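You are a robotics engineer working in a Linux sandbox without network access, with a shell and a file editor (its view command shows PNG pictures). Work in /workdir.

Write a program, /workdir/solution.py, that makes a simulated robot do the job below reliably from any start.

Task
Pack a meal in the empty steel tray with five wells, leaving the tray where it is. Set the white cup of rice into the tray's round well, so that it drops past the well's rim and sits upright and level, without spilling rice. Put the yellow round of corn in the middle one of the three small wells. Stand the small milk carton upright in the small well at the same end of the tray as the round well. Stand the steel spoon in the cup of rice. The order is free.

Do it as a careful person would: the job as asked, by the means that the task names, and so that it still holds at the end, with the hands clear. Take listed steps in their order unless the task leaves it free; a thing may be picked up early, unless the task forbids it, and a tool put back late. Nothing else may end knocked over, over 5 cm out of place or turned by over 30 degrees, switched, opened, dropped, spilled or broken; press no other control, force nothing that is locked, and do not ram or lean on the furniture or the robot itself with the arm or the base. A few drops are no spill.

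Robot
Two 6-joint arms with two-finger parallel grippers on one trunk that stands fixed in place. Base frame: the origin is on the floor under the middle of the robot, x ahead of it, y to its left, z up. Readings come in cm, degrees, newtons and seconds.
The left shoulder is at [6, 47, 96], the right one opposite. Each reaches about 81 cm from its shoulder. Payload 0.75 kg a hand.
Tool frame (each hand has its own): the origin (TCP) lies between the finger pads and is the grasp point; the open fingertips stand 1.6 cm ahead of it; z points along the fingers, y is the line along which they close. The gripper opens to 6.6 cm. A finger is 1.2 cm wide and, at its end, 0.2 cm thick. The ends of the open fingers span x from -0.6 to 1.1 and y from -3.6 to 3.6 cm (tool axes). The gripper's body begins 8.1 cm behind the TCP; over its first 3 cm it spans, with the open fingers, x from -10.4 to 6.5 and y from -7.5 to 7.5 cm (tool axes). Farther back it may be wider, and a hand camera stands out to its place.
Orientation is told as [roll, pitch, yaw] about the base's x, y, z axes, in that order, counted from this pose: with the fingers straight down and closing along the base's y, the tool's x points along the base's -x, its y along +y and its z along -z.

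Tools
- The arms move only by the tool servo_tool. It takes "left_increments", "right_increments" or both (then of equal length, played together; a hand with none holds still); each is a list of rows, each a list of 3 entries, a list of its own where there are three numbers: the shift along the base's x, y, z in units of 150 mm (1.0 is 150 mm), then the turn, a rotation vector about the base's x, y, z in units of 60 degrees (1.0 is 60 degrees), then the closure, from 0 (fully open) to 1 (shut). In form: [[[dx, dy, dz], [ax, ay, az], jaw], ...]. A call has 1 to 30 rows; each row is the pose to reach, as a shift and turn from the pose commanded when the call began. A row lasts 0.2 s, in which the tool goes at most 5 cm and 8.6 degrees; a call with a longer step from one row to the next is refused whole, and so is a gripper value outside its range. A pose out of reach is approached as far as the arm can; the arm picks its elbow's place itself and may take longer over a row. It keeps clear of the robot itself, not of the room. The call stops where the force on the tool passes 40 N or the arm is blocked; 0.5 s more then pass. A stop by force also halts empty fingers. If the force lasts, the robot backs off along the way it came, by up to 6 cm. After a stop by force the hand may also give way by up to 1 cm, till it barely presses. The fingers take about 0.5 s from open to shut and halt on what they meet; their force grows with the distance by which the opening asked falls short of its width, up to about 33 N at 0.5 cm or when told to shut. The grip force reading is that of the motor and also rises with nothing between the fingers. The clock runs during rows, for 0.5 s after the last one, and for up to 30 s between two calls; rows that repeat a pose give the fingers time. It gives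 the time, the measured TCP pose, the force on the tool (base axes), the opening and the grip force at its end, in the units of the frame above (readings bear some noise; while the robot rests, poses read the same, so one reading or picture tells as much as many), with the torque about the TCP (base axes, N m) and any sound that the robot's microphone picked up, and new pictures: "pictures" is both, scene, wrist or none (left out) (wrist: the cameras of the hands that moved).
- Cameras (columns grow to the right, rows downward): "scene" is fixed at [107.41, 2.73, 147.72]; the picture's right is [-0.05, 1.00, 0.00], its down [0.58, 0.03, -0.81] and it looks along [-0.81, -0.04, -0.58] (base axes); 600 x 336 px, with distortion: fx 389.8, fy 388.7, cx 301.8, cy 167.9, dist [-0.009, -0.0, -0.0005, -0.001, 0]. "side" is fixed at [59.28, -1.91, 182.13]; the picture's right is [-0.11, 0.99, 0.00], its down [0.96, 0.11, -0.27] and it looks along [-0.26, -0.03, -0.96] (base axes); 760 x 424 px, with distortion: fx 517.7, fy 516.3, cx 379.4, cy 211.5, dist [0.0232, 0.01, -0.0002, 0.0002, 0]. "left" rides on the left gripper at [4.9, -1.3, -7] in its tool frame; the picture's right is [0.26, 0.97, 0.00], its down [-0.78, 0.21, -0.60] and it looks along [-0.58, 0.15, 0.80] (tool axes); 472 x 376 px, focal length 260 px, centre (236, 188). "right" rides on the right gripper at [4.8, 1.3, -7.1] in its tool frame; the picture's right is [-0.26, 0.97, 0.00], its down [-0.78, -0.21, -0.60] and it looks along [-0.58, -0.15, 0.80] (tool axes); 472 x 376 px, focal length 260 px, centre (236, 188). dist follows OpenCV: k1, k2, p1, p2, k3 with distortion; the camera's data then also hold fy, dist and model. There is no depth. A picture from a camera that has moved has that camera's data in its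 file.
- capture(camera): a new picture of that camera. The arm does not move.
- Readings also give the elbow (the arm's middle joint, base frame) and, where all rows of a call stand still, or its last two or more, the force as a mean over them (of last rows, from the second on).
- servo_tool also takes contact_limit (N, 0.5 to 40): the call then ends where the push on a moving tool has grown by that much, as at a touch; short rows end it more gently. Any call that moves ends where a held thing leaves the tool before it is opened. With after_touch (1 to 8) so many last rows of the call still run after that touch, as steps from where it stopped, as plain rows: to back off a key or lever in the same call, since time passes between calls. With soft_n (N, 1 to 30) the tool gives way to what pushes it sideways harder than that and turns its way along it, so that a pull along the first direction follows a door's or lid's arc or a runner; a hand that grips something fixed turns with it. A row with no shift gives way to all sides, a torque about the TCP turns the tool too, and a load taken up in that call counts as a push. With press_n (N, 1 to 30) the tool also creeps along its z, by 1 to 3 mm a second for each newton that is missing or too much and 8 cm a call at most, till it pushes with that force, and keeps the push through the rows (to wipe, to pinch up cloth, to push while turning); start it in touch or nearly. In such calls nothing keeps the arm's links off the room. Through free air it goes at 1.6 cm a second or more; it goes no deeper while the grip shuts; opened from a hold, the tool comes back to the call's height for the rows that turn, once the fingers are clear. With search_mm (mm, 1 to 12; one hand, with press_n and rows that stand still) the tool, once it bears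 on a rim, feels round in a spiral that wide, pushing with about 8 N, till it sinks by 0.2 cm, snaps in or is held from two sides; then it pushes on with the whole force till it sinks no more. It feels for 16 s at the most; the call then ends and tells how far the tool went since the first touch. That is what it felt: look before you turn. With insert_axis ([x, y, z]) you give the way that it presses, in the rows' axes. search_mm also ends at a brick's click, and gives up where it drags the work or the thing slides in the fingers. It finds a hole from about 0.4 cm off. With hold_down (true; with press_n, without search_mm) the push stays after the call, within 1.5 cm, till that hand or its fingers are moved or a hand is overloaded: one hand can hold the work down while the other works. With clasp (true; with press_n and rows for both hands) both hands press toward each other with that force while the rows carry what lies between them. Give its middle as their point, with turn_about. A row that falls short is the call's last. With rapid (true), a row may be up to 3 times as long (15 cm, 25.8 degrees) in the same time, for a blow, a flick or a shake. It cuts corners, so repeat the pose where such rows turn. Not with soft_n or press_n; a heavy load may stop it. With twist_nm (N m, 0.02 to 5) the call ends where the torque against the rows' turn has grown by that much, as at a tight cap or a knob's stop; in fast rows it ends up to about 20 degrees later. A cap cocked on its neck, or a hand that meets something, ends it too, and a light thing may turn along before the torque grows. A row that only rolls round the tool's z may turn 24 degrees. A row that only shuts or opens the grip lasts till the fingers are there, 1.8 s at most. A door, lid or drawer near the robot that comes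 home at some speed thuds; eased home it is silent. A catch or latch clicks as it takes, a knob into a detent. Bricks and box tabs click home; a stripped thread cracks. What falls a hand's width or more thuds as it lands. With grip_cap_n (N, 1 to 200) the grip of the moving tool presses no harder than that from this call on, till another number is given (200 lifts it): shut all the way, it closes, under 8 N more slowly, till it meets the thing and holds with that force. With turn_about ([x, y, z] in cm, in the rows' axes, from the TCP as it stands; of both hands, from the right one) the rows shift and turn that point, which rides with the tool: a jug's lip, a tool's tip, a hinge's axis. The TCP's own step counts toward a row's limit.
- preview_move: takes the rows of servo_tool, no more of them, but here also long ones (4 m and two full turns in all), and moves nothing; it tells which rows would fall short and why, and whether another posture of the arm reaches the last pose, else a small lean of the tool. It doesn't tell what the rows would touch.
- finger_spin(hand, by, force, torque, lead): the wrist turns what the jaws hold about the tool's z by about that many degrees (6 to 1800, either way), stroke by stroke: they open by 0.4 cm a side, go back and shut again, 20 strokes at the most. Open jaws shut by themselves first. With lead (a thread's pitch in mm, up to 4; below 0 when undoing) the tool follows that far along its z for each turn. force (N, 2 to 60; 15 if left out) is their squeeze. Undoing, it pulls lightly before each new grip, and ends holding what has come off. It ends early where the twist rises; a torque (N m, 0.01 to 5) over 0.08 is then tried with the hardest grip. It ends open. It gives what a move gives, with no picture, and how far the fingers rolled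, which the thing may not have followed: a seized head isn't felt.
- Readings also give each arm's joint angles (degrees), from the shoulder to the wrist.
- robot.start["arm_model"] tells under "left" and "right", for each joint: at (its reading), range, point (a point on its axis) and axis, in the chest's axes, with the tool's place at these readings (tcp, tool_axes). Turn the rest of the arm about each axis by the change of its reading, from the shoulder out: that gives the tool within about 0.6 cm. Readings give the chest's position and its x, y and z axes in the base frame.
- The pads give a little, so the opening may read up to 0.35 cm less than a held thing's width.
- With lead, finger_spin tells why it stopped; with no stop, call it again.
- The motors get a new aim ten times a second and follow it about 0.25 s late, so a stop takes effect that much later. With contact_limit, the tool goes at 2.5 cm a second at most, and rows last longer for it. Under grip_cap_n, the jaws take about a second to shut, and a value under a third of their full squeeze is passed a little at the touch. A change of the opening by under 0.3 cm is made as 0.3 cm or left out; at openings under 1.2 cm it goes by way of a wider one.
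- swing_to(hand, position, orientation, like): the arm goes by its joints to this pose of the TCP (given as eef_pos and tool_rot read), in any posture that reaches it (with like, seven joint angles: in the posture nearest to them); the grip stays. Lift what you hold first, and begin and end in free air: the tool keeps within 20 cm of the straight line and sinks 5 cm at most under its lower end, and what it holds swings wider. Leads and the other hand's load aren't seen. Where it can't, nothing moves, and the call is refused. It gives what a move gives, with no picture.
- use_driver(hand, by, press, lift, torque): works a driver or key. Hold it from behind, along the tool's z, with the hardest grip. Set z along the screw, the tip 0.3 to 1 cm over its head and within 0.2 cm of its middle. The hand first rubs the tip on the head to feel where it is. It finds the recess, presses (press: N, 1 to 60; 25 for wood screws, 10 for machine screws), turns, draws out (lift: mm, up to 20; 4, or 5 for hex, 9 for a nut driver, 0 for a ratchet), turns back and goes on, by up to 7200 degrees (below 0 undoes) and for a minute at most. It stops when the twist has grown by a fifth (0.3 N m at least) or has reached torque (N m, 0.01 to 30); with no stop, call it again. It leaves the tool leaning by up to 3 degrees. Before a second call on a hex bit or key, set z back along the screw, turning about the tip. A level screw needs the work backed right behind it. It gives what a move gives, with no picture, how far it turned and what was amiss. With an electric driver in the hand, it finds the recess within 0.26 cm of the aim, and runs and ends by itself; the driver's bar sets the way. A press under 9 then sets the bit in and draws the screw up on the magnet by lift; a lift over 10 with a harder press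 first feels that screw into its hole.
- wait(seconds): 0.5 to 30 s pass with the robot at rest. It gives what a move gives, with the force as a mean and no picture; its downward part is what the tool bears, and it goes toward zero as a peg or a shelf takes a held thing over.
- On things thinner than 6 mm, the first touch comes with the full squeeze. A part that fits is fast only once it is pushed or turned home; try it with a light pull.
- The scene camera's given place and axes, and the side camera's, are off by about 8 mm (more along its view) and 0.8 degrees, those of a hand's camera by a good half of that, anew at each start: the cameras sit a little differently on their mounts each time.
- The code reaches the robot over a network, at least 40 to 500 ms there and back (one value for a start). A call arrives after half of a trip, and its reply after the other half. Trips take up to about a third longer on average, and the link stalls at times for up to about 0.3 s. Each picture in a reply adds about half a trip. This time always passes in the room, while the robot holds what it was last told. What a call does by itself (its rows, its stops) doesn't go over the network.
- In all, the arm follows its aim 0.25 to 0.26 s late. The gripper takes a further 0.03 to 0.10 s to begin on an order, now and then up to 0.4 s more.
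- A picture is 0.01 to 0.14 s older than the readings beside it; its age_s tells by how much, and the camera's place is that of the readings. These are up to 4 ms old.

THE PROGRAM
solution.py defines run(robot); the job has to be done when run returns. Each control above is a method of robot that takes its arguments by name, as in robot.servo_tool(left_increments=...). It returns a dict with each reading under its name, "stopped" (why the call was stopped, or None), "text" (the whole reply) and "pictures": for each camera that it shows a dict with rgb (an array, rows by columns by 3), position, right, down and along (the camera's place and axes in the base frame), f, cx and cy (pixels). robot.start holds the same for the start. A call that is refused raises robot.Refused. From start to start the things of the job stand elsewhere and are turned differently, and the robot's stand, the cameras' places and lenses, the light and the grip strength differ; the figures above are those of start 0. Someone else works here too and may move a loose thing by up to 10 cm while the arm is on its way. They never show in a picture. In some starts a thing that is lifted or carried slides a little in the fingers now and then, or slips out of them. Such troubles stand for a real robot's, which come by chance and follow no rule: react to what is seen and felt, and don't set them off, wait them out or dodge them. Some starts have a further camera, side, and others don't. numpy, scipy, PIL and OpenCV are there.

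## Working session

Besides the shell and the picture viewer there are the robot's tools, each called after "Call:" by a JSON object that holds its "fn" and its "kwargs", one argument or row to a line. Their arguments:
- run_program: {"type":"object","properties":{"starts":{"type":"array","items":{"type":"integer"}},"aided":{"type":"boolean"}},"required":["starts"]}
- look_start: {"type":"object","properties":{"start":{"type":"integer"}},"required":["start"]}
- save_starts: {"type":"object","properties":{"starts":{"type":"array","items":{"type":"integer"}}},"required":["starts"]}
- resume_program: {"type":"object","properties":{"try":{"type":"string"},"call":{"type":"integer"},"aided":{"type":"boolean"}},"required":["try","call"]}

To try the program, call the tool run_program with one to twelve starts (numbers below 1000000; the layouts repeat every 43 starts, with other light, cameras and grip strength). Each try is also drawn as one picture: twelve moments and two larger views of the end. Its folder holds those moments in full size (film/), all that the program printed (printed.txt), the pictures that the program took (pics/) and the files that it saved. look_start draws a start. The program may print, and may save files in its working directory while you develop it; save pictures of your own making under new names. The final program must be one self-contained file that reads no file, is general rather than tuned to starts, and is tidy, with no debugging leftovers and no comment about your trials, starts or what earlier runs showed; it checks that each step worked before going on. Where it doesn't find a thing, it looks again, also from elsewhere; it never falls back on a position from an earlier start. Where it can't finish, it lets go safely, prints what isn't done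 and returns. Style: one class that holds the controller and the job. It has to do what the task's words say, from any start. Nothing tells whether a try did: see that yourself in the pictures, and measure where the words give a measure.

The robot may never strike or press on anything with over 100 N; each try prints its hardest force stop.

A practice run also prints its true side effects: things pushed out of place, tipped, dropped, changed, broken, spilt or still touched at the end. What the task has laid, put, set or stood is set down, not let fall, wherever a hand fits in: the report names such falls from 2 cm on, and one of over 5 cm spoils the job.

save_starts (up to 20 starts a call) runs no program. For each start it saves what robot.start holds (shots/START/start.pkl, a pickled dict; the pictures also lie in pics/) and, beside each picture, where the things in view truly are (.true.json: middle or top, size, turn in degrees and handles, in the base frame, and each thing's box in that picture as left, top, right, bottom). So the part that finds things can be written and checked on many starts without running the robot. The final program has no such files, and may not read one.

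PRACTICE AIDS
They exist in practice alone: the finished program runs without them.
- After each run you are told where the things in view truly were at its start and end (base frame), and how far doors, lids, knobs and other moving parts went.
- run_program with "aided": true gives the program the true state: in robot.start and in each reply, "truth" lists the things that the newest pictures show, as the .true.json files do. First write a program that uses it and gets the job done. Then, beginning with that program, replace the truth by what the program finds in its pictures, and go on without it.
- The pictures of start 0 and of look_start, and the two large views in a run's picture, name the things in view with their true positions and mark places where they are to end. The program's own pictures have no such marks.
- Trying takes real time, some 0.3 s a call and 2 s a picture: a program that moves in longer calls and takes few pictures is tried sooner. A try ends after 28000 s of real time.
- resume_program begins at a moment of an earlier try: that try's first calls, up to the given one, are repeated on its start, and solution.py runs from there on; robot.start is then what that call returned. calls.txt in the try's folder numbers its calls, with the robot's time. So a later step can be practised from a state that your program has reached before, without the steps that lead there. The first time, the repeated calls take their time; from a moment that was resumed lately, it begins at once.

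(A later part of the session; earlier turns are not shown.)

Call:
{"fn": "run_program", "kwargs": {
  "starts": [204,173,175,176,177,179,183,184,185,186,190,199]
}}

```text
start 204: the program ran to its end; ended at 401 s after 176 calls; force stops 0; side effects: none; picture: runs/033_start204/film.png
truly, at the start (base frame, cm): rice measuring cup middle [39.7, -28.2, 88.5], turned -18.0 degrees; left meal tray round well top [59.6, -11.3, 85.3], turned -2.0 degrees; corn round middle [53.2, 19.3, 86.8], turned 11.0 degrees; left meal tray middle small well top [49.9, -2.4, 85.3], turned -2.0 degrees; small plain milk carton middle [39.2, 9.2, 89.7], turned 24.0 degrees; left meal tray corner well top [49.6, -11.7, 85.3], turned -2.0 degrees; tasting spoon middle [34.4, -11.2, 85.2], turned -74.0 degrees; counter cloth middle [39.4, 26.8, 85.1], its own corners [[49.5, 20.9, 85.1], [49.4, 21.1, 85.3], [29.4, 21.4, 85.2], [29.5, 21.1, 85.1]], 52% lying open; steel meal tray middle [55.3, -2.6, 87.3], turned -2.0 degrees; cup sealer lever middle [65.2, -50.0, 110.3], turned to -0.0 degrees (shut 0.0, open 63.0); label printer start button middle [58.3, 35.0, 93.2], slid to -0.0 (shut 0.0, open 0.5)
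truly, at the end (base frame, cm): rice measuring cup middle [59.8, -11.2, 88.9], turned -78.0 degrees; left meal tray round well top [59.7, -11.3, 85.3], turned -2.0 degrees; corn round middle [49.9, -2.7, 87.1], turned -35.0 degrees; left meal tray middle small well top [49.9, -2.4, 85.3], turned -2.0 degrees; small plain milk carton middle [49.9, -11.7, 90.1], turned -2.0 degrees; left meal tray corner well top [49.7, -11.7, 85.3], turned -2.0 degrees; tasting spoon middle [61.4, -7.0, 93.0], turned -115.0 degrees; counter cloth middle [39.4, 26.8, 85.1], its own corners [[49.5, 20.9, 85.1], [49.4, 21.1, 85.3], [29.4, 21.4, 85.2], [29.5, 21.1, 85.1]], 52% lying open; label printer start button middle [58.3, 35.0, 93.2], slid to -0.0 (shut 0.0, open 0.5); cup sealer lever middle [65.2, -50.0, 110.3], turned to -0.0 degrees (shut 0.0, open 63.0)
truly, parts that move: cup sealer lever turns from 0 (shut) to 63 (open) degrees: -0 at the start, -0 to -0 on the way, -0 at the end; label printer start button slides from 0 (shut) to 5 (open) mm: -0 at the start, -0 to -0 on the way, -0 at the end; packing counter third column first drawer slides from 0 (shut) to 432 (open) mm: 0 at the start, 0 to 0 on the way, 0 at the end; sealing film roll turns from 0 (shut) to 360 (open) degrees: 0 at the start, 0 to 0 on the way, 0 at the end; cup sealer switch turns from 0 (shut) to 90 (open) degrees: 0 at the start, 0 to 0 on the way, 0 at the end

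start 173: the program ran to its end; ended at 402 s after 203 calls; force stops 0; side effects: none; picture: runs/033_start173/film.png
truly, at the start (base frame, cm): rice measuring cup middle [44.8, -18.4, 88.5], turned 87.0 degrees; left meal tray round well top [41.1, 0.4, 85.3], turned -90.0 degrees; corn round middle [47.4, 26.4, 86.8], turned 110.0 degrees; left meal tray middle small well top [49.7, 10.4, 85.3], turned -90.0 degrees; small plain milk carton middle [37.9, 23.0, 89.7], turned -126.0 degrees; left meal tray corner well top [40.4, 10.4, 85.3], turned -90.0 degrees; tasting spoon middle [31.7, -0.4, 85.2], turned 90.0 degrees; steel meal tray middle [49.7, 5.0, 87.3], turned -90.0 degrees; counter cloth middle [39.4, 36.8, 85.1], its own corners [[49.5, 30.9, 85.1], [49.4, 31.1, 85.3], [29.4, 31.4, 85.2], [29.5, 31.1, 85.1]], 52% lying open; label printer start button middle [58.3, 45.0, 93.2], slid to -0.0 (shut 0.0, open 0.5)
truly, at the end (base frame, cm): rice measuring cup middle [40.9, 0.3, 88.9], turned 74.0 degrees; left meal tray round well top [41.2, 0.4, 85.3], turned -90.0 degrees; corn round middle [49.7, 10.4, 87.1], turned 108.0 degrees; left meal tray middle small well top [49.8, 10.5, 85.3], turned -90.0 degrees; small plain milk carton middle [40.5, 10.1, 90.1], turned -89.0 degrees; left meal tray corner well top [40.5, 10.4, 85.3], turned -90.0 degrees; tasting spoon middle [44.3, 1.3, 91.5], turned -159.0 degrees; counter cloth middle [39.4, 36.8, 85.1], its own corners [[49.5, 30.9, 85.1], [49.4, 31.1, 85.3], [29.4, 31.4, 85.2], [29.5, 31.1, 85.1]], 52% lying open; cup sealer lever middle [65.2, -40.0, 110.3], turned to -0.0 degrees (shut 0.0, open 63.0); label printer start button middle [58.3, 45.0, 93.2], slid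 to -0.0 (shut 0.0, open 0.5); cup sealer switch middle [48.7, -54.5, 89.0], turned to 0.0 degrees (shut 0.0, open 90.0); steel meal tray middle [49.8, 5.1, 87.3], turned -90.0 degrees
truly, parts that move: label printer start button slides from 0 (shut) to 5 (open) mm: -0 at the start, -0 to -0 on the way, -0 at the end; cup sealer lever turns from 0 (shut) to 63 (open) degrees: -0 at the start, -0 to -0 on the way, -0 at the end; cup sealer switch turns from 0 (shut) to 90 (open) degrees: 0 at the start, 0 to 0 on the way, 0 at the end; packing counter third column first drawer slides from 0 (shut) to 432 (open) mm: 0 at the start, 0 to 0 on the way, 0 at the end

start 175: the program ran to its end; ended at 389 s after 206 calls; force stops 0; side effects: none; picture: runs/033_start175/film.png
truly, at the start (base frame, cm): rice measuring cup middle [43.4, -33.7, 88.5], turned -156.0 degrees; left meal tray round well top [52.7, 10.3, 85.3], turned -174.0 degrees; corn round middle [40.2, 18.7, 86.8], turned 89.0 degrees; left meal tray middle small well top [63.5, 2.7, 85.3], turned -174.0 degrees; small plain milk carton middle [33.9, 15.9, 89.7], turned -164.0 degrees; left meal tray corner well top [62.5, 12.0, 85.3], turned -174.0 degrees; tasting spoon middle [31.9, 2.7, 85.2], turned 78.0 degrees; counter cloth middle [39.4, 31.8, 85.1], its own corners [[49.5, 25.9, 85.1], [49.4, 26.1, 85.3], [29.4, 26.4, 85.2], [29.5, 26.1, 85.1]], 52% lying open; steel meal tray middle [58.1, 2.2, 87.3], turned -174.0 degrees
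truly, at the end (base frame, cm): rice measuring cup middle [52.8, 10.2, 88.9], turned -65.0 degrees; left meal tray round well top [52.6, 10.3, 85.3], turned -174.0 degrees; corn round middle [62.9, 3.3, 87.1], turned 142.0 degrees; left meal tray middle small well top [63.5, 2.8, 85.3], turned -174.0 degrees; small plain milk carton middle [63.3, 11.8, 90.1], turned 161.0 degrees; left meal tray corner well top [62.5, 12.0, 85.3], turned -174.0 degrees; tasting spoon middle [49.0, 9.0, 93.2], turned 16.0 degrees; counter cloth middle [39.4, 31.8, 85.1], its own corners [[49.5, 25.9, 85.1], [49.4, 26.1, 85.3], [29.4, 26.4, 85.2], [29.5, 26.1, 85.1]], 52% lying open; label printer start button middle [58.3, 40.0, 93.2], slid to -0.0 (shut 0.0, open 0.5); cup sealer lever middle [65.2, -45.0, 110.3], turned to -0.0 degrees (shut 0.0, open 63.0); cup sealer switch middle [48.7, -59.5, 89.0], turned to 0.0 degrees (shut 0.0, open 90.0)
truly, parts that move: label printer start button slides from 0 (shut) to 5 (open) mm: -0 at the start, -0 to -0 on the way, -0 at the end; cup sealer lever turns from 0 (shut) to 63 (open) degrees: -0 at the start, -0 to -0 on the way, -0 at the end; cup sealer switch turns from 0 (shut) to 90 (open) degrees: 0 at the start, 0 to 0 on the way, 0 at the end; packing counter third column first drawer slides from 0 (shut) to 432 (open) mm: 0 at the start, 0 to 0 on the way, 0 at the end; sealing film roll turns from 0 (shut) to 360 (open) degrees: 0 at the start, 0 to 0 on the way, 0 at the end

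start 176: the program ran to its end; ended at 337 s after 169 calls; force stops 0; side effects: none; picture: runs/033_start176/film.png
truly, at the start (base frame, cm): rice measuring cup middle [43.1, -26.2, 88.5], turned -173.0 degrees; left meal tray round well top [46.4, -11.1, 85.3], turned -90.0 degrees; corn round middle [50.9, 11.5, 86.8], turned 68.0 degrees; left meal tray middle small well top [55.0, -1.1, 85.3], turned -90.0 degrees; small plain milk carton middle [32.0, -0.3, 89.7], turned 147.0 degrees; left meal tray corner well top [45.7, -1.1, 85.3], turned -90.0 degrees; tasting spoon middle [37.0, -11.9, 85.2], turned 90.0 degrees; steel meal tray middle [55.0, -6.5, 87.3], turned -90.0 degrees; counter cloth middle [39.4, 31.8, 85.1], its own corners [[49.5, 25.9, 85.1], [49.4, 26.1, 85.3], [29.4, 26.4, 85.2], [29.5, 26.1, 85.1]], 52% lying open; cup sealer lever middle [65.2, -45.0, 110.3], turned to -0.0 degrees (shut 0.0, open 63.0)
truly, at the end (base frame, cm): rice measuring cup middle [46.5, -11.5, 88.9], turned -169.0 degrees; left meal tray round well top [46.5, -11.0, 85.3], turned -90.0 degrees; corn round middle [55.3, -1.3, 87.1], turned 38.0 degrees; left meal tray middle small well top [55.1, -1.0, 85.3], turned -90.0 degrees; small plain milk carton middle [46.3, -2.9, 90.1], turned -179.0 degrees; left meal tray corner well top [45.8, -1.0, 85.3], turned -90.0 degrees; tasting spoon middle [50.4, -13.6, 92.9], turned 150.0 degrees; counter cloth middle [39.4, 31.8, 85.1], its own corners [[49.5, 25.9, 85.1], [49.4, 26.1, 85.3], [29.4, 26.4, 85.2], [29.5, 26.1, 85.1]], 52% lying open; label printer start button middle [58.3, 40.0, 93.2], slid to -0.0 (shut 0.0, open 0.5); cup sealer lever middle [65.2, -45.0, 110.3], turned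 to -0.0 degrees (shut 0.0, open 63.0); cup sealer switch middle [48.7, -59.5, 89.0], turned to 0.0 degrees (shut 0.0, open 90.0)
truly, parts that move: cup sealer lever turns from 0 (shut) to 63 (open) degrees: -0 at the start, -0 to -0 on the way, -0 at the end; label printer start button slides from 0 (shut) to 5 (open) mm: -0 at the start, -0 to -0 on the way, -0 at the end; cup sealer switch turns from 0 (shut) to 90 (open) degrees: 0 at the start, 0 to 0 on the way, 0 at the end; packing counter third column first drawer slides from 0 (shut) to 432 (open) mm: 0 at the start, 0 to 0 on the way, 0 at the end; sealing film roll turns from 0 (shut) to 360 (open) degrees: 0 at the start, 0 to 0 on the way, 0 at the end; packing counter third column second drawer slides from 0 (shut) to 432 (open) mm: 0 at the start, 0 to 0 on the way, 0 at the end

start 177: the program ran to its end; ended at 506 s after 235 calls; force stops 0; side effects: none; picture: runs/033_start177/film.png
truly, at the start (base frame, cm): rice measuring cup middle [49.9, -42.5, 88.5], turned 178.0 degrees; left meal tray round well top [51.4, -16.3, 85.3], turned -90.0 degrees; corn round middle [50.2, 11.4, 86.8], turned 69.0 degrees; left meal tray middle small well top [60.0, -6.3, 85.3], turned -90.0 degrees; small plain milk carton middle [43.3, 8.6, 89.7], turned -12.0 degrees; left meal tray corner well top [50.7, -6.3, 85.3], turned -90.0 degrees; tasting spoon middle [38.3, -10.9, 85.2], turned -57.0 degrees; counter cloth middle [44.4, 31.8, 85.1], its own corners [[54.5, 25.9, 85.1], [54.4, 26.1, 85.3], [34.4, 26.4, 85.2], [34.5, 26.1, 85.1]], 52% lying open; label printer start button middle [63.3, 40.0, 93.2], slid to -0.0 (shut 0.0, open 0.5); cup sealer lever middle [70.2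, -45.0, 110.3], turned to -0.0 degrees (shut 0.0, open 63.0); steel meal tray middle [60.0, -11.7, 87.3], turned -90.0 degrees; cup sealer switch middle [53.7, -59.5, 89.0], turned to 0.0 degrees (shut 0.0, open 90.0)
truly, at the end (base frame, cm): rice measuring cup middle [51.7, -16.2, 88.9], turned -151.0 degrees; corn round middle [59.8, -6.4, 87.1], turned 159.0 degrees; left meal tray middle small well top [60.1, -6.3, 85.3], turned -90.0 degrees; small plain milk carton middle [51.6, -5.3, 90.1], turned -30.0 degrees; left meal tray corner well top [50.8, -6.3, 85.3], turned -90.0 degrees; tasting spoon middle [50.5, -12.2, 92.3], turned -79.0 degrees; counter cloth middle [44.4, 31.8, 85.1], its own corners [[54.5, 25.9, 85.1], [54.4, 26.1, 85.3], [34.4, 26.4, 85.2], [34.5, 26.1, 85.1]], 52% lying open; label printer start button middle [63.3, 40.0, 93.2], slid to -0.0 (shut 0.0, open 0.5); cup sealer switch middle [53.7, -59.5, 89.0], turned to 0.0 degrees (shut 0.0, open 90.0)
truly, parts that move: label printer start button slides from 0 (shut) to 5 (open) mm: -0 at the start, -0 to -0 on the way, -0 at the end; cup sealer lever turns from 0 (shut) to 63 (open) degrees: -0 at the start, -0 to -0 on the way, -0 at the end; cup sealer switch turns from 0 (shut) to 90 (open) degrees: 0 at the start, 0 to 0 on the way, 0 at the end; packing counter third column first drawer slides from 0 (shut) to 432 (open) mm: 0 at the start, 0 to 0 on the way, 0 at the end; sealing film roll turns from 0 (shut) to 360 (open) degrees: 0 at the start, 0 to 0 on the way, 0 at the end; packing counter third column second drawer slides from 0 (shut) to 432 (open) mm: 0 at the start, 0 to 0 on the way, 0 at the end

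start 179: the program ran to its end; ended at 419 s after 196 calls; force stops 0; side effects: none; picture: runs/033_start179/film.png
truly, at the start (base frame, cm): rice measuring cup middle [35.6, -29.3, 88.5], turned 108.0 degrees; left meal tray round well top [50.3, -2.3, 85.3], turned -94.0 degrees; corn round middle [44.1, 26.0, 86.8], turned -18.0 degrees; left meal tray middle small well top [59.6, 7.0, 85.3], turned -94.0 degrees; small plain milk carton middle [37.1, 7.7, 89.7], turned 112.0 degrees; left meal tray corner well top [50.3, 7.7, 85.3], turned -94.0 degrees; tasting spoon middle [35.0, -14.5, 85.2], turned 72.0 degrees; steel meal tray middle [59.2, 1.6, 87.3], turned -94.0 degrees; counter cloth middle [39.4, 36.8, 85.1], its own corners [[49.5, 30.9, 85.1], [49.4, 31.1, 85.3], [29.4, 31.4, 85.2], [29.5, 31.1, 85.1]], 52% lying open
truly, at the end (base frame, cm): rice measuring cup middle [50.3, -2.3, 88.9], turned 107.0 degrees; left meal tray round well top [50.5, -2.1, 85.3], turned -95.0 degrees; corn round middle [60.2, 7.2, 87.1], turned -47.0 degrees; left meal tray middle small well top [59.9, 7.2, 85.3], turned -95.0 degrees; small plain milk carton middle [50.9, 7.7, 90.1], turned 85.0 degrees; left meal tray corner well top [50.6, 7.9, 85.3], turned -95.0 degrees; tasting spoon middle [54.8, -1.6, 93.0], turned -172.0 degrees; counter cloth middle [39.4, 36.8, 85.1], its own corners [[49.5, 30.9, 85.1], [49.4, 31.1, 85.3], [29.4, 31.4, 85.2], [29.5, 31.1, 85.1]], 52% lying open; cup sealer lever middle [65.2, -40.0, 110.3], turned to -0.0 degrees (shut 0.0, open 63.0); label printer start button middle [58.3, 45.0, 93.2], slid to -0.0 (shut 0.0, open 0.5)
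truly, parts that move: label printer start button slides from 0 (shut) to 5 (open) mm: -0 at the start, -0 to -0 on the way, -0 at the end; cup sealer lever turns from 0 (shut) to 63 (open) degrees: -0 at the start, -0 to -0 on the way, -0 at the end; packing counter third column first drawer slides from 0 (shut) to 432 (open) mm: 0 at the start, 0 to 0 on the way, 0 at the end; cup sealer switch turns from 0 (shut) to 90 (open) degrees: 0 at the start, 0 to 0 on the way, 0 at the end; sealing film roll turns from 0 (shut) to 360 (open) degrees: 0 at the start, 0 to 0 on the way, 0 at the end

start 183: the program ran to its end; ended at 342 s after 168 calls; force stops 0; side effects: none; picture: runs/033_start183/film.png
truly, at the start (base frame, cm): rice measuring cup middle [36.4, -23.7, 88.5], turned -100.0 degrees; left meal tray round well top [40.0, -4.6, 85.3], turned -90.0 degrees; corn round middle [41.9, 18.0, 86.8], turned 104.0 degrees; left meal tray middle small well top [48.6, 5.4, 85.3], turned -90.0 degrees; small plain milk carton middle [34.6, 15.8, 89.7], turned 28.0 degrees; left meal tray corner well top [39.3, 5.4, 85.3], turned -90.0 degrees; tasting spoon middle [35.9, -14.3, 85.2], turned 176.0 degrees; steel meal tray middle [48.6, 0.0, 87.3], turned -90.0 degrees; counter cloth middle [39.4, 31.8, 85.1], its own corners [[49.5, 25.9, 85.1], [49.4, 26.1, 85.3], [29.4, 26.4, 85.2], [29.5, 26.1, 85.1]], 52% lying open; cup sealer lever middle [65.2, -45.0, 110.3], turned to -0.0 degrees (shut 0.0, open 63.0)
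truly, at the end (base frame, cm): rice measuring cup middle [40.3, -3.9, 88.9], turned -111.0 degrees; left meal tray round well top [40.2, -3.9, 85.3], turned -90.0 degrees; corn round middle [48.7, 6.1, 87.1], turned 132.0 degrees; left meal tray middle small well top [48.9, 6.0, 85.3], turned -90.0 degrees; small plain milk carton middle [39.7, 5.8, 90.1], turned 0.0 degrees; left meal tray corner well top [39.6, 6.1, 85.3], turned -90.0 degrees; tasting spoon middle [44.8, -4.5, 93.0], turned 168.0 degrees; counter cloth middle [39.4, 31.8, 85.1], its own corners [[49.5, 25.9, 85.1], [49.4, 26.1, 85.3], [29.4, 26.4, 85.2], [29.5, 26.1, 85.1]], 52% lying open; label printer start button middle [58.3, 40.0, 93.2], slid to -0.0 (shut 0.0, open 0.5); cup sealer lever middle [65.2, -45.0, 110.3], turned to -0.0 degrees (shut 0.0, open 63.0); cup sealer switch middle [48.7, -59.5, 89.0], turned to 0.0 degrees (shut 0.0, open 90.0)
truly, parts that move: cup sealer lever turns from 0 (shut) to 63 (open) degrees: -0 at the start, -0 to -0 on the way, -0 at the end; cup sealer switch turns from 0 (shut) to 90 (open) degrees: 0 at the start, 0 to 0 on the way, 0 at the end; label printer start button slides from 0 (shut) to 5 (open) mm: -0 at the start, -0 to -0 on the way, -0 at the end; packing counter third column first drawer slides from 0 (shut) to 432 (open) mm: 0 at the start, 0 to 0 on the way, 0 at the end; sealing film roll turns from 0 (shut) to 360 (open) degrees: 0 at the start, 0 to 0 on the way, 0 at the end

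start 184: the program ran to its end; ended at 339 s after 173 calls; force stops 0; side effects: none; picture: runs/033_start184/film.png
truly, at the start (base frame, cm): rice measuring cup middle [47.5, -17.3, 88.5], turned -91.0 degrees; left meal tray round well top [47.6, 0.4, 85.3], turned -90.0 degrees; corn round middle [54.2, 22.5, 86.8], turned -52.0 degrees; left meal tray middle small well top [56.2, 10.4, 85.3], turned -90.0 degrees; small plain milk carton middle [43.3, 19.6, 89.7], turned 5.0 degrees; left meal tray corner well top [46.9, 10.4, 85.3], turned -90.0 degrees; tasting spoon middle [38.2, -0.4, 85.2], turned 90.0 degrees; steel meal tray middle [56.2, 5.0, 87.3], turned -90.0 degrees; counter cloth middle [44.4, 36.8, 85.1], its own corners [[54.5, 30.9, 85.1], [54.4, 31.1, 85.3], [34.4, 31.4, 85.2], [34.5, 31.1, 85.1]], 52% lying open
truly, at the end (base frame, cm): rice measuring cup middle [47.9, 0.5, 88.9], turned -89.0 degrees; left meal tray round well top [47.8, 0.6, 85.3], turned -90.0 degrees; corn round middle [56.5, 10.6, 87.1], turned -37.0 degrees; left meal tray middle small well top [56.4, 10.6, 85.3], turned -90.0 degrees; small plain milk carton middle [47.4, 10.3, 90.1], turned 0.0 degrees; left meal tray corner well top [47.1, 10.6, 85.3], turned -90.0 degrees; tasting spoon middle [43.9, 1.2, 93.1], turned -8.0 degrees; counter cloth middle [44.4, 36.8, 85.1], its own corners [[54.5, 30.9, 85.1], [54.4, 31.1, 85.3], [34.4, 31.4, 85.2], [34.5, 31.1, 85.1]], 52% lying open; cup sealer lever middle [70.2, -40.0, 110.3], turned to -0.0 degrees (shut 0.0, open 63.0); label printer start button middle [63.3, 45.0, 93.2], slid to -0.0 (shut 0.0, open 0.5)
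truly, parts that move: cup sealer lever turns from 0 (shut) to 63 (open) degrees: -0 at the start, -0 to -0 on the way, -0 at the end; cup sealer switch turns from 0 (shut) to 90 (open) degrees: 0 at the start, 0 to 0 on the way, 0 at the end; label printer start button slides from 0 (shut) to 5 (open) mm: -0 at the start, -0 to -0 on the way, -0 at the end; packing counter third column first drawer slides from 0 (shut) to 432 (open) mm: 0 at the start, 0 to 0 on the way, 0 at the end

start 185: the program ran to its end; ended at 343 s after 178 calls; force stops 0; side effects: none; picture: runs/033_start185/film.png
truly, at the start (base frame, cm): rice measuring cup middle [41.5, -34.0, 88.5], turned -122.0 degrees; left meal tray round well top [49.0, -6.1, 85.3], turned -102.0 degrees; corn round middle [40.1, 19.6, 86.8], turned -94.0 degrees; left meal tray middle small well top [59.5, 1.9, 85.3], turned -102.0 degrees; small plain milk carton middle [31.5, 14.5, 89.7], turned -126.0 degrees; left meal tray corner well top [50.4, 3.8, 85.3], turned -102.0 degrees; tasting spoon middle [34.7, -17.5, 85.2], turned 58.0 degrees; counter cloth middle [39.4, 31.8, 85.1], its own corners [[49.5, 25.9, 85.1], [49.4, 26.1, 85.3], [29.4, 26.4, 85.2], [29.5, 26.1, 85.1]], 52% lying open; steel meal tray middle [58.4, -3.4, 87.3], turned -102.0 degrees; cup sealer lever middle [65.2, -45.0, 110.3], turned to -0.0 degrees (shut 0.0, open 63.0)
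truly, at the end (base frame, cm): rice measuring cup middle [49.2, -5.6, 88.9], turned -138.0 degrees; left meal tray round well top [49.1, -5.7, 85.3], turned -102.0 degrees; corn round middle [59.5, 2.4, 87.1], turned -58.0 degrees; left meal tray middle small well top [59.5, 2.4, 85.3], turned -102.0 degrees; small plain milk carton middle [50.7, 4.3, 90.1], turned -107.0 degrees; left meal tray corner well top [50.4, 4.3, 85.3], turned -102.0 degrees; tasting spoon middle [53.9, -5.7, 93.3], turned 173.0 degrees; counter cloth middle [39.4, 31.8, 85.1], its own corners [[49.5, 25.9, 85.1], [49.4, 26.1, 85.3], [29.4, 26.4, 85.2], [29.5, 26.1, 85.1]], 52% lying open; label printer start button middle [58.3, 40.0, 93.2], slid to -0.0 (shut 0.0, open 0.5); cup sealer lever middle [65.2, -45.0, 110.3], turned to -0.0 degrees (shut 0.0, open 63.0); cup sealer switch middle [48.7, -59.5, 89.0], turned to 0.0 degrees (shut 0.0, open 90.0)
truly, parts that move: cup sealer lever turns from 0 (shut) to 63 (open) degrees: -0 at the start, -0 to -0 on the way, -0 at the end; label printer start button slides from 0 (shut) to 5 (open) mm: -0 at the start, -0 to -0 on the way, -0 at the end; cup sealer switch turns from 0 (shut) to 90 (open) degrees: 0 at the start, 0 to 0 on the way, 0 at the end; packing counter third column first drawer slides from 0 (shut) to 432 (open) mm: 0 at the start, 0 to 0 on the way, 0 at the end; sealing film roll turns from 0 (shut) to 360 (open) degrees: 0 at the start, 0 to 0 on the way, 0 at the end

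start 186: the program ran to its end; ended at 413 s after 174 calls; force stops 1, the hardest at 40 N; side effects: none; picture: runs/033_start186/film.png
truly, at the start (base frame, cm): rice measuring cup middle [38.4, -24.9, 88.5], turned 37.0 degrees; left meal tray round well top [46.4, -4.8, 85.3], turned -90.0 degrees; corn round middle [50.9, 30.1, 86.8], turned 59.0 degrees; left meal tray middle small well top [55.0, 5.2, 85.3], turned -90.0 degrees; small plain milk carton middle [33.8, 17.2, 89.7], turned 13.0 degrees; left meal tray corner well top [45.7, 5.2, 85.3], turned -90.0 degrees; tasting spoon middle [32.2, -7.3, 85.2], turned -70.0 degrees; steel meal tray middle [55.0, -0.2, 87.3], turned -90.0 degrees
truly, at the end (base frame, cm): rice measuring cup middle [46.2, -4.7, 88.9], turned 72.0 degrees; left meal tray round well top [46.4, -4.8, 85.3], turned -90.0 degrees; corn round middle [55.0, 4.9, 87.1], turned 63.0 degrees; left meal tray middle small well top [54.9, 5.2, 85.3], turned -90.0 degrees; small plain milk carton middle [45.7, 5.0, 90.1], turned 0.0 degrees; tasting spoon middle [45.5, -0.2, 93.1], turned -81.0 degrees; counter cloth middle [39.4, 41.8, 85.1], its own corners [[49.5, 35.9, 85.1], [49.4, 36.1, 85.3], [29.4, 36.4, 85.2], [29.5, 36.1, 85.1]], 52% lying open; cup sealer switch middle [48.7, -49.5, 89.0], turned to 0.0 degrees (shut 0.0, open 90.0); cup sealer lever middle [65.2, -35.0, 110.3], turned to -0.0 degrees (shut 0.0, open 63.0); label printer start button middle [58.3, 50.0, 93.2], slid to -0.0 (shut 0.0, open 0.5)
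truly, parts that move: label printer start button slides from 0 (shut) to 5 (open) mm: -0 at the start, -0 to -0 on the way, -0 at the end; cup sealer switch turns from 0 (shut) to 90 (open) degrees: 0 at the start, 0 to 0 on the way, 0 at the end; cup sealer lever turns from 0 (shut) to 63 (open) degrees: -0 at the start, -0 to -0 on the way, -0 at the end; packing counter third column first drawer slides from 0 (shut) to 432 (open) mm: 0 at the start, 0 to 0 on the way, 0 at the end

start 190: the program ran to its end; ended at 379 s after 203 calls; force stops 0; side effects: none; picture: runs/033_start190/film.png
truly, at the start (base frame, cm): rice measuring cup middle [59.2, -30.4, 88.5], turned 7.0 degrees; left meal tray round well top [48.0, -8.5, 85.3], turned -114.0 degrees; corn round middle [48.6, 14.2, 86.8], turned 118.0 degrees; left meal tray middle small well top [59.9, -2.9, 85.3], turned -114.0 degrees; small plain milk carton middle [39.0, 12.0, 89.7], turned 170.0 degrees; left meal tray corner well top [51.4, 0.9, 85.3], turned -114.0 degrees; tasting spoon middle [32.1, -11.2, 85.2], turned -93.0 degrees; cup sealer switch middle [48.7, -59.5, 89.0], turned to 0.0 degrees (shut 0.0, open 90.0); counter cloth middle [39.4, 31.8, 85.1], its own corners [[49.5, 25.9, 85.1], [49.4, 26.1, 85.3], [29.4, 26.4, 85.2], [29.5, 26.1, 85.1]], 52% lying open; steel meal tray middle [57.7, -7.8, 87.3], turned -114.0 degrees
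truly, at the end (base frame, cm): rice measuring cup middle [48.3, -8.1, 88.9], turned 70.0 degrees; left meal tray round well top [48.1, -8.3, 85.3], turned -114.0 degrees; corn round middle [60.0, -2.8, 87.1], turned 132.0 degrees; left meal tray middle small well top [60.1, -2.8, 85.3], turned -114.0 degrees; small plain milk carton middle [51.8, 0.8, 90.1], turned 155.0 degrees; left meal tray corner well top [51.6, 1.1, 85.3], turned -114.0 degrees; tasting spoon middle [48.1, -3.6, 92.8], turned -90.0 degrees; counter cloth middle [39.4, 31.8, 85.1], its own corners [[49.5, 25.9, 85.1], [49.4, 26.1, 85.3], [29.4, 26.4, 85.2], [29.5, 26.1, 85.1]], 52% lying open; label printer start button middle [58.3, 40.0, 93.2], slid to -0.0 (shut 0.0, open 0.5); cup sealer lever middle [65.2, -45.0, 110.3], turned to -0.0 degrees (shut 0.0, open 63.0); cup sealer switch middle [48.7, -59.5, 89.0], turned to 0.0 degrees (shut 0.0, open 90.0)
truly, parts that move: cup sealer switch turns from 0 (shut) to 90 (open) degrees: 0 at the start, 0 to 0 on the way, 0 at the end; label printer start button slides from 0 (shut) to 5 (open) mm: -0 at the start, -0 to -0 on the way, -0 at the end; cup sealer lever turns from 0 (shut) to 63 (open) degrees: -0 at the start, -0 to -0 on the way, -0 at the end; packing counter third column first drawer slides from 0 (shut) to 432 (open) mm: 0 at the start, 0 to 0 on the way, 0 at the end; sealing film roll turns from 0 (shut) to 360 (open) degrees: 0 at the start, 0 to 0 on the way, 0 at the end

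start 199: the program ran to its end; ended at 394 s after 171 calls; force stops 0; side effects: none; picture: runs/033_start199/film.png
truly, at the start (base frame, cm): rice measuring cup middle [47.4, -13.8, 88.5], turned -108.0 degrees; left meal tray round well top [41.6, 6.4, 85.3], turned -93.0 degrees; corn round middle [42.6, 26.7, 86.8], turned 145.0 degrees; left meal tray middle small well top [50.7, 15.9, 85.3], turned -93.0 degrees; small plain milk carton middle [31.0, 19.2, 89.7], turned -7.0 degrees; left meal tray corner well top [41.4, 16.4, 85.3], turned -93.0 degrees; tasting spoon middle [31.1, -0.4, 85.2], turned 90.0 degrees; steel meal tray middle [50.4, 10.5, 87.3], turned -93.0 degrees; counter cloth middle [39.4, 36.8, 85.1], its own corners [[49.5, 30.9, 85.1], [49.4, 31.1, 85.3], [29.4, 31.4, 85.2], [29.5, 31.1, 85.1]], 52% lying open; label printer start button middle [58.3, 45.0, 93.2], slid to -0.0 (shut 0.0, open 0.5)
truly, at the end (base frame, cm): rice measuring cup middle [42.0, 6.5, 88.9], turned -112.0 degrees; left meal tray round well top [41.7, 6.5, 85.3], turned -93.0 degrees; corn round middle [50.9, 15.6, 87.1], turned 142.0 degrees; left meal tray middle small well top [50.8, 16.0, 85.3], turned -93.0 degrees; small plain milk carton middle [42.0, 16.4, 90.1], turned -3.0 degrees; left meal tray corner well top [41.5, 16.5, 85.3], turned -93.0 degrees; tasting spoon middle [38.1, 6.0, 93.1], turned -1.0 degrees; counter cloth middle [39.4, 36.8, 85.1], its own corners [[49.5, 30.9, 85.1], [49.4, 31.1, 85.3], [29.4, 31.4, 85.2], [29.5, 31.1, 85.1]], 52% lying open; cup sealer lever middle [65.2, -40.0, 110.3], turned to -0.0 degrees (shut 0.0, open 63.0); cup sealer switch middle [48.7, -54.5, 89.0], turned to 0.0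 degrees (shut 0.0, open 90.0); label printer start button middle [58.3, 45.0, 93.2], slid to -0.0 (shut 0.0, open 0.5); steel meal tray middle [50.5, 10.6, 87.3], turned -93.0 degrees
truly, parts that move: label printer start button slides from 0 (shut) to 5 (open) mm: -0 at the start, -0 to -0 on the way, -0 at the end; cup sealer lever turns from 0 (shut) to 63 (open) degrees: -0 at the start, -0 to -0 on the way, -0 at the end; cup sealer switch turns from 0 (shut) to 90 (open) degrees: 0 at the start, 0 to 0 on the way, 0 at the end; packing counter third column first drawer slides from 0 (shut) to 432 (open) mm: 0 at the start, 0 to 0 on the way, 0 at the end
```

```bash
cd /workdir; python rep.py runs/033* 2>&1 | cut -c1-170; sed -n '/plan spoon/,$p' runs/033_start173/out.txt | cut -c1-170; ls runs/033_start173/film
```

```text
== 033_start173  minlik 0.39 The meal is packed. cpu 67 t 402.3
   Setback: the cup can't be set down as it is held.
   [85 t182] at put cup [-0.05  0.08  1.18  0.37  0.28 -0.55] 8.70
   [195 t382] at put spoon [-0.53 -0.43 -2.12  0.44 -0.53  0.06] 2.90
== 033_start175  minlik 0.45 The meal is packed. cpu 69 t 389.1
   [73 t157] load cup [ 43.35 -34.44  94.9 ] y-1 t16 0.44 [-0.25 -1.47  0.86 15.36 -0.66  0.95] 1.40
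== 033_start176  minlik 0.51 The meal is packed. cpu 53 t 336.7
   [115 t227] load carton [45.68  0.24 97.24] y-179 t13 0.36 [ -1.38   0.1   -1.06   0.06 -11.08   0.33] 3.82
== 033_start177  minlik 0.45 The meal is packed. cpu 65 t 505.7
   [41 t115] stop left fell short of its aim [ 44.1  28.5  76.9  -1.   31.5 173.2]
   Setback: the left arm fell short of its aim.
   [180 t373] load carton [42.86  6.63 95.81] y168 t11 0.36 [-0.94 -0.05 -1.05 -0.51 -8.14 -0.27] 3.78
== 033_start179  minlik 0.4 The meal is packed. cpu 65 t 418.6
   [29 t70] doubt carton [88.49 49.83 89.75] y161 t0 0.13
== 033_start183  minlik 0.44 The meal is packed. cpu 57 t 341.6
== 033_start184  minlik 0.46 The meal is packed. cpu 55 t 339.3
== 033_start185  minlik 0.42 The meal is packed. cpu 55 t 342.8
== 033_start186  minlik 0.41 The meal is packed. cpu 56 t 412.8
   [54 t142] stop left stopped in row 6 (left hand): the force on the tool passed its limit at 40 N (the readings [39.4 46.1 40.   2.6 75.  15.1]
== 033_start190  minlik 0.34 The meal is packed. cpu 60 t 378.5
== 033_start199  minlik 0.45 The meal is packed. cpu 57 t 393.6
== 033_start204  minlik 0.49 The meal is packed. cpu 64 t 401.0
   [129 t285] doubt spoon [ 34.68 -10.42  85.38] y-74 t0 0.26
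   Setback: the spoon is no longer where it was.
[164 t313] plan spoon right m1.00 pick[31.94 -4.49 86.37] t30 put[35.56  1.49 96.85] t80 e0.0 
[167 t327] rival spoon [ 30.09 -11.09  85.3 ] y-73 t0 0.25
[167 t327] believe spoon [32.05 -0.46 85.32] y90 t0 0.53
[171 t335] rival spoon [34.76 -6.45 85.3 ] y-86 t0 0.41
[171 t335] believe spoon [32.03 -0.5  85.32] y90 t0 0.56
[175 t347] at grip spoon [ 0.05  0.3   0.37  0.88 -0.55  0.64]
[176 t349] shut spoon 0.94 21.80
[180 t352] load spoon [31.93 -0.76 91.98] y90 t3 0.60 [ 0.25 -0.06 -0.17  0.41  1.12  0.47] 0.94
[180 t352] inward spoon [0 0 0] 0.63 0.63 1.79
[185 t364] load spoon [ 46.     1.58 102.73] y-162 t72 0.50 [-0.56 -0.    0.02 -0.04 -2.53 -0.19] 0.94
[185 t364] put plan spoon right m1.00 pick[ 45.81   1.43 106.3 ] t40 put[45.56  1.85 96.71] t38 e0.0 
[195 t382] at put spoon [-0.53 -0.43 -2.12  0.44 -0.53  0.06] 2.90
[202 t393] believe corn [50.   10.61 87.24] y0 t0 0.54
[202 t393] believe cup [41.27  0.37 89.19] y-5 t0 0.42
[202 t393] believe carton [40.83 10.19 90.46] y90 t0 0.39
[202 t393] believe spoon [44.55  1.34 91.66] y-159 t53 0.48
The meal is packed.
cpu 67 t 402.3
00_0s.png
01_26s.png
02_52s.png
03_103s.png
04_122s.png
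05_146s.png
06_175s.png
07_215s.png
08_249s.png
09_304s.png
10_352s.png
11_402s.png
```

```bash
cd /workdir; cat solution.py | head; wc -l src/*.py meal.py; ls; cat final.py; cat build.sh
```

```text
import sys; sys.path.insert(0,'/workdir')
import harness, devrun
def run(robot): harness.record(robot,devrun.job)
   217 src/1_geometry.py
   154 src/2_shapes.py
   217 src/3_pictures.py
   384 src/4_control.py
   216 src/5_job.py
   158 src/6_plan.py
   302 src/7_act.py
  1648 meal.py
  3296 total
__pycache__
build.sh
calls.py
cam.py
cap.py
crops.py
devrun.py
dv.py
e.py
ed.py
err.pkl
final.py
final_solution.py
fit.py
harness.py
lib.py
m2.py
meal.py
mont.py
mount.pkl
moves.py
pics
rep.py
runs
shots
show.sh
sil.py
sol_dev.py
solution.py
src
start0
summ.py
t1.py
t10.py
t11.py
t12.py
t13.py
t14.py
t15.py
t16.py
t17.py
t18.py
t19.py
t2.py
t20.py
t21.py
t22.py
t23.py
t24.py
t25.py
t26.py
t27.py
t28.py
t29.py
t3.py
t30.py
t31.py
t32.py
t33.py
t34.py
t35.py
t36.py
t37.py
t38.py
t39.py
t4.py
t40.py
t41.py
t42.py
t43.py
t44.py
t5.py
t50.py
t51.py
t52.py
t53.py
t54.py
t55.py
t56.py
t57.py
t58.py
t59.py
t6.py
t60.py
t61.py
t62.py
t63.py
t64.py
t65.py
t66.py
t67.py
t68.py
t69.py
t7.py
t70.py
t71.py
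t72.py
t73.py
t8.py
t9.py
track.py
v
import re
s=open('meal.py').read()
s=s.replace('''    def log(self, *what):
        pass

''','')
s=''.join(l for l in s.splitlines(True) if 'self.log(' not in l)
open('final_solution.py','w').write(s)
import ast
t=ast.parse(s)
names=[n.id for n in ast.walk(t) if isinstance(n,ast.Name) and isinstance(n.ctx,ast.Load)]+[n.attr for n in ast.walk(t) if isinstance(n,ast.Attribute) and isinstance(n.ctx,ast.Load)]
for n in ast.walk(t):
    if isinstance(n,ast.FunctionDef):
        if n.name not in names and n.name not in('run','__init__'): print('unused def',n.name)
        loads={x.id for x in ast.walk(n) if isinstance(x,ast.Name) and isinstance(x.ctx,ast.Load)}
        for x in ast.walk(n):
            if isinstance(x,ast.Name) and isinstance(x.ctx,ast.Store) and x.id not in loads and x.id!='_': print('unused local',n.name,x.id)
        for a in n.args.args:
            if a.arg not in loads and a.arg!='self': print('unused arg',n.name,a.arg)
for n in t.body:
    if isinstance(n,ast.Assign):
        for x in ast.walk(n.targets[0]):
            if isinstance(x,ast.Name) and x.id not in names: print('unused const',x.id)
for n in ast.walk(t):
    if isinstance(n,ast.Attribute) and isinstance(n.ctx,ast.Store) and n.attr not in names: print('unused attr',n.attr)
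L=s.split('\n'); print(len(L),'lines; longer than 120:',[(i+1,len(l)) for i,l in enumerate(L) if len(l)>120])
cd /workdir; cat src/*.py > meal.py
```

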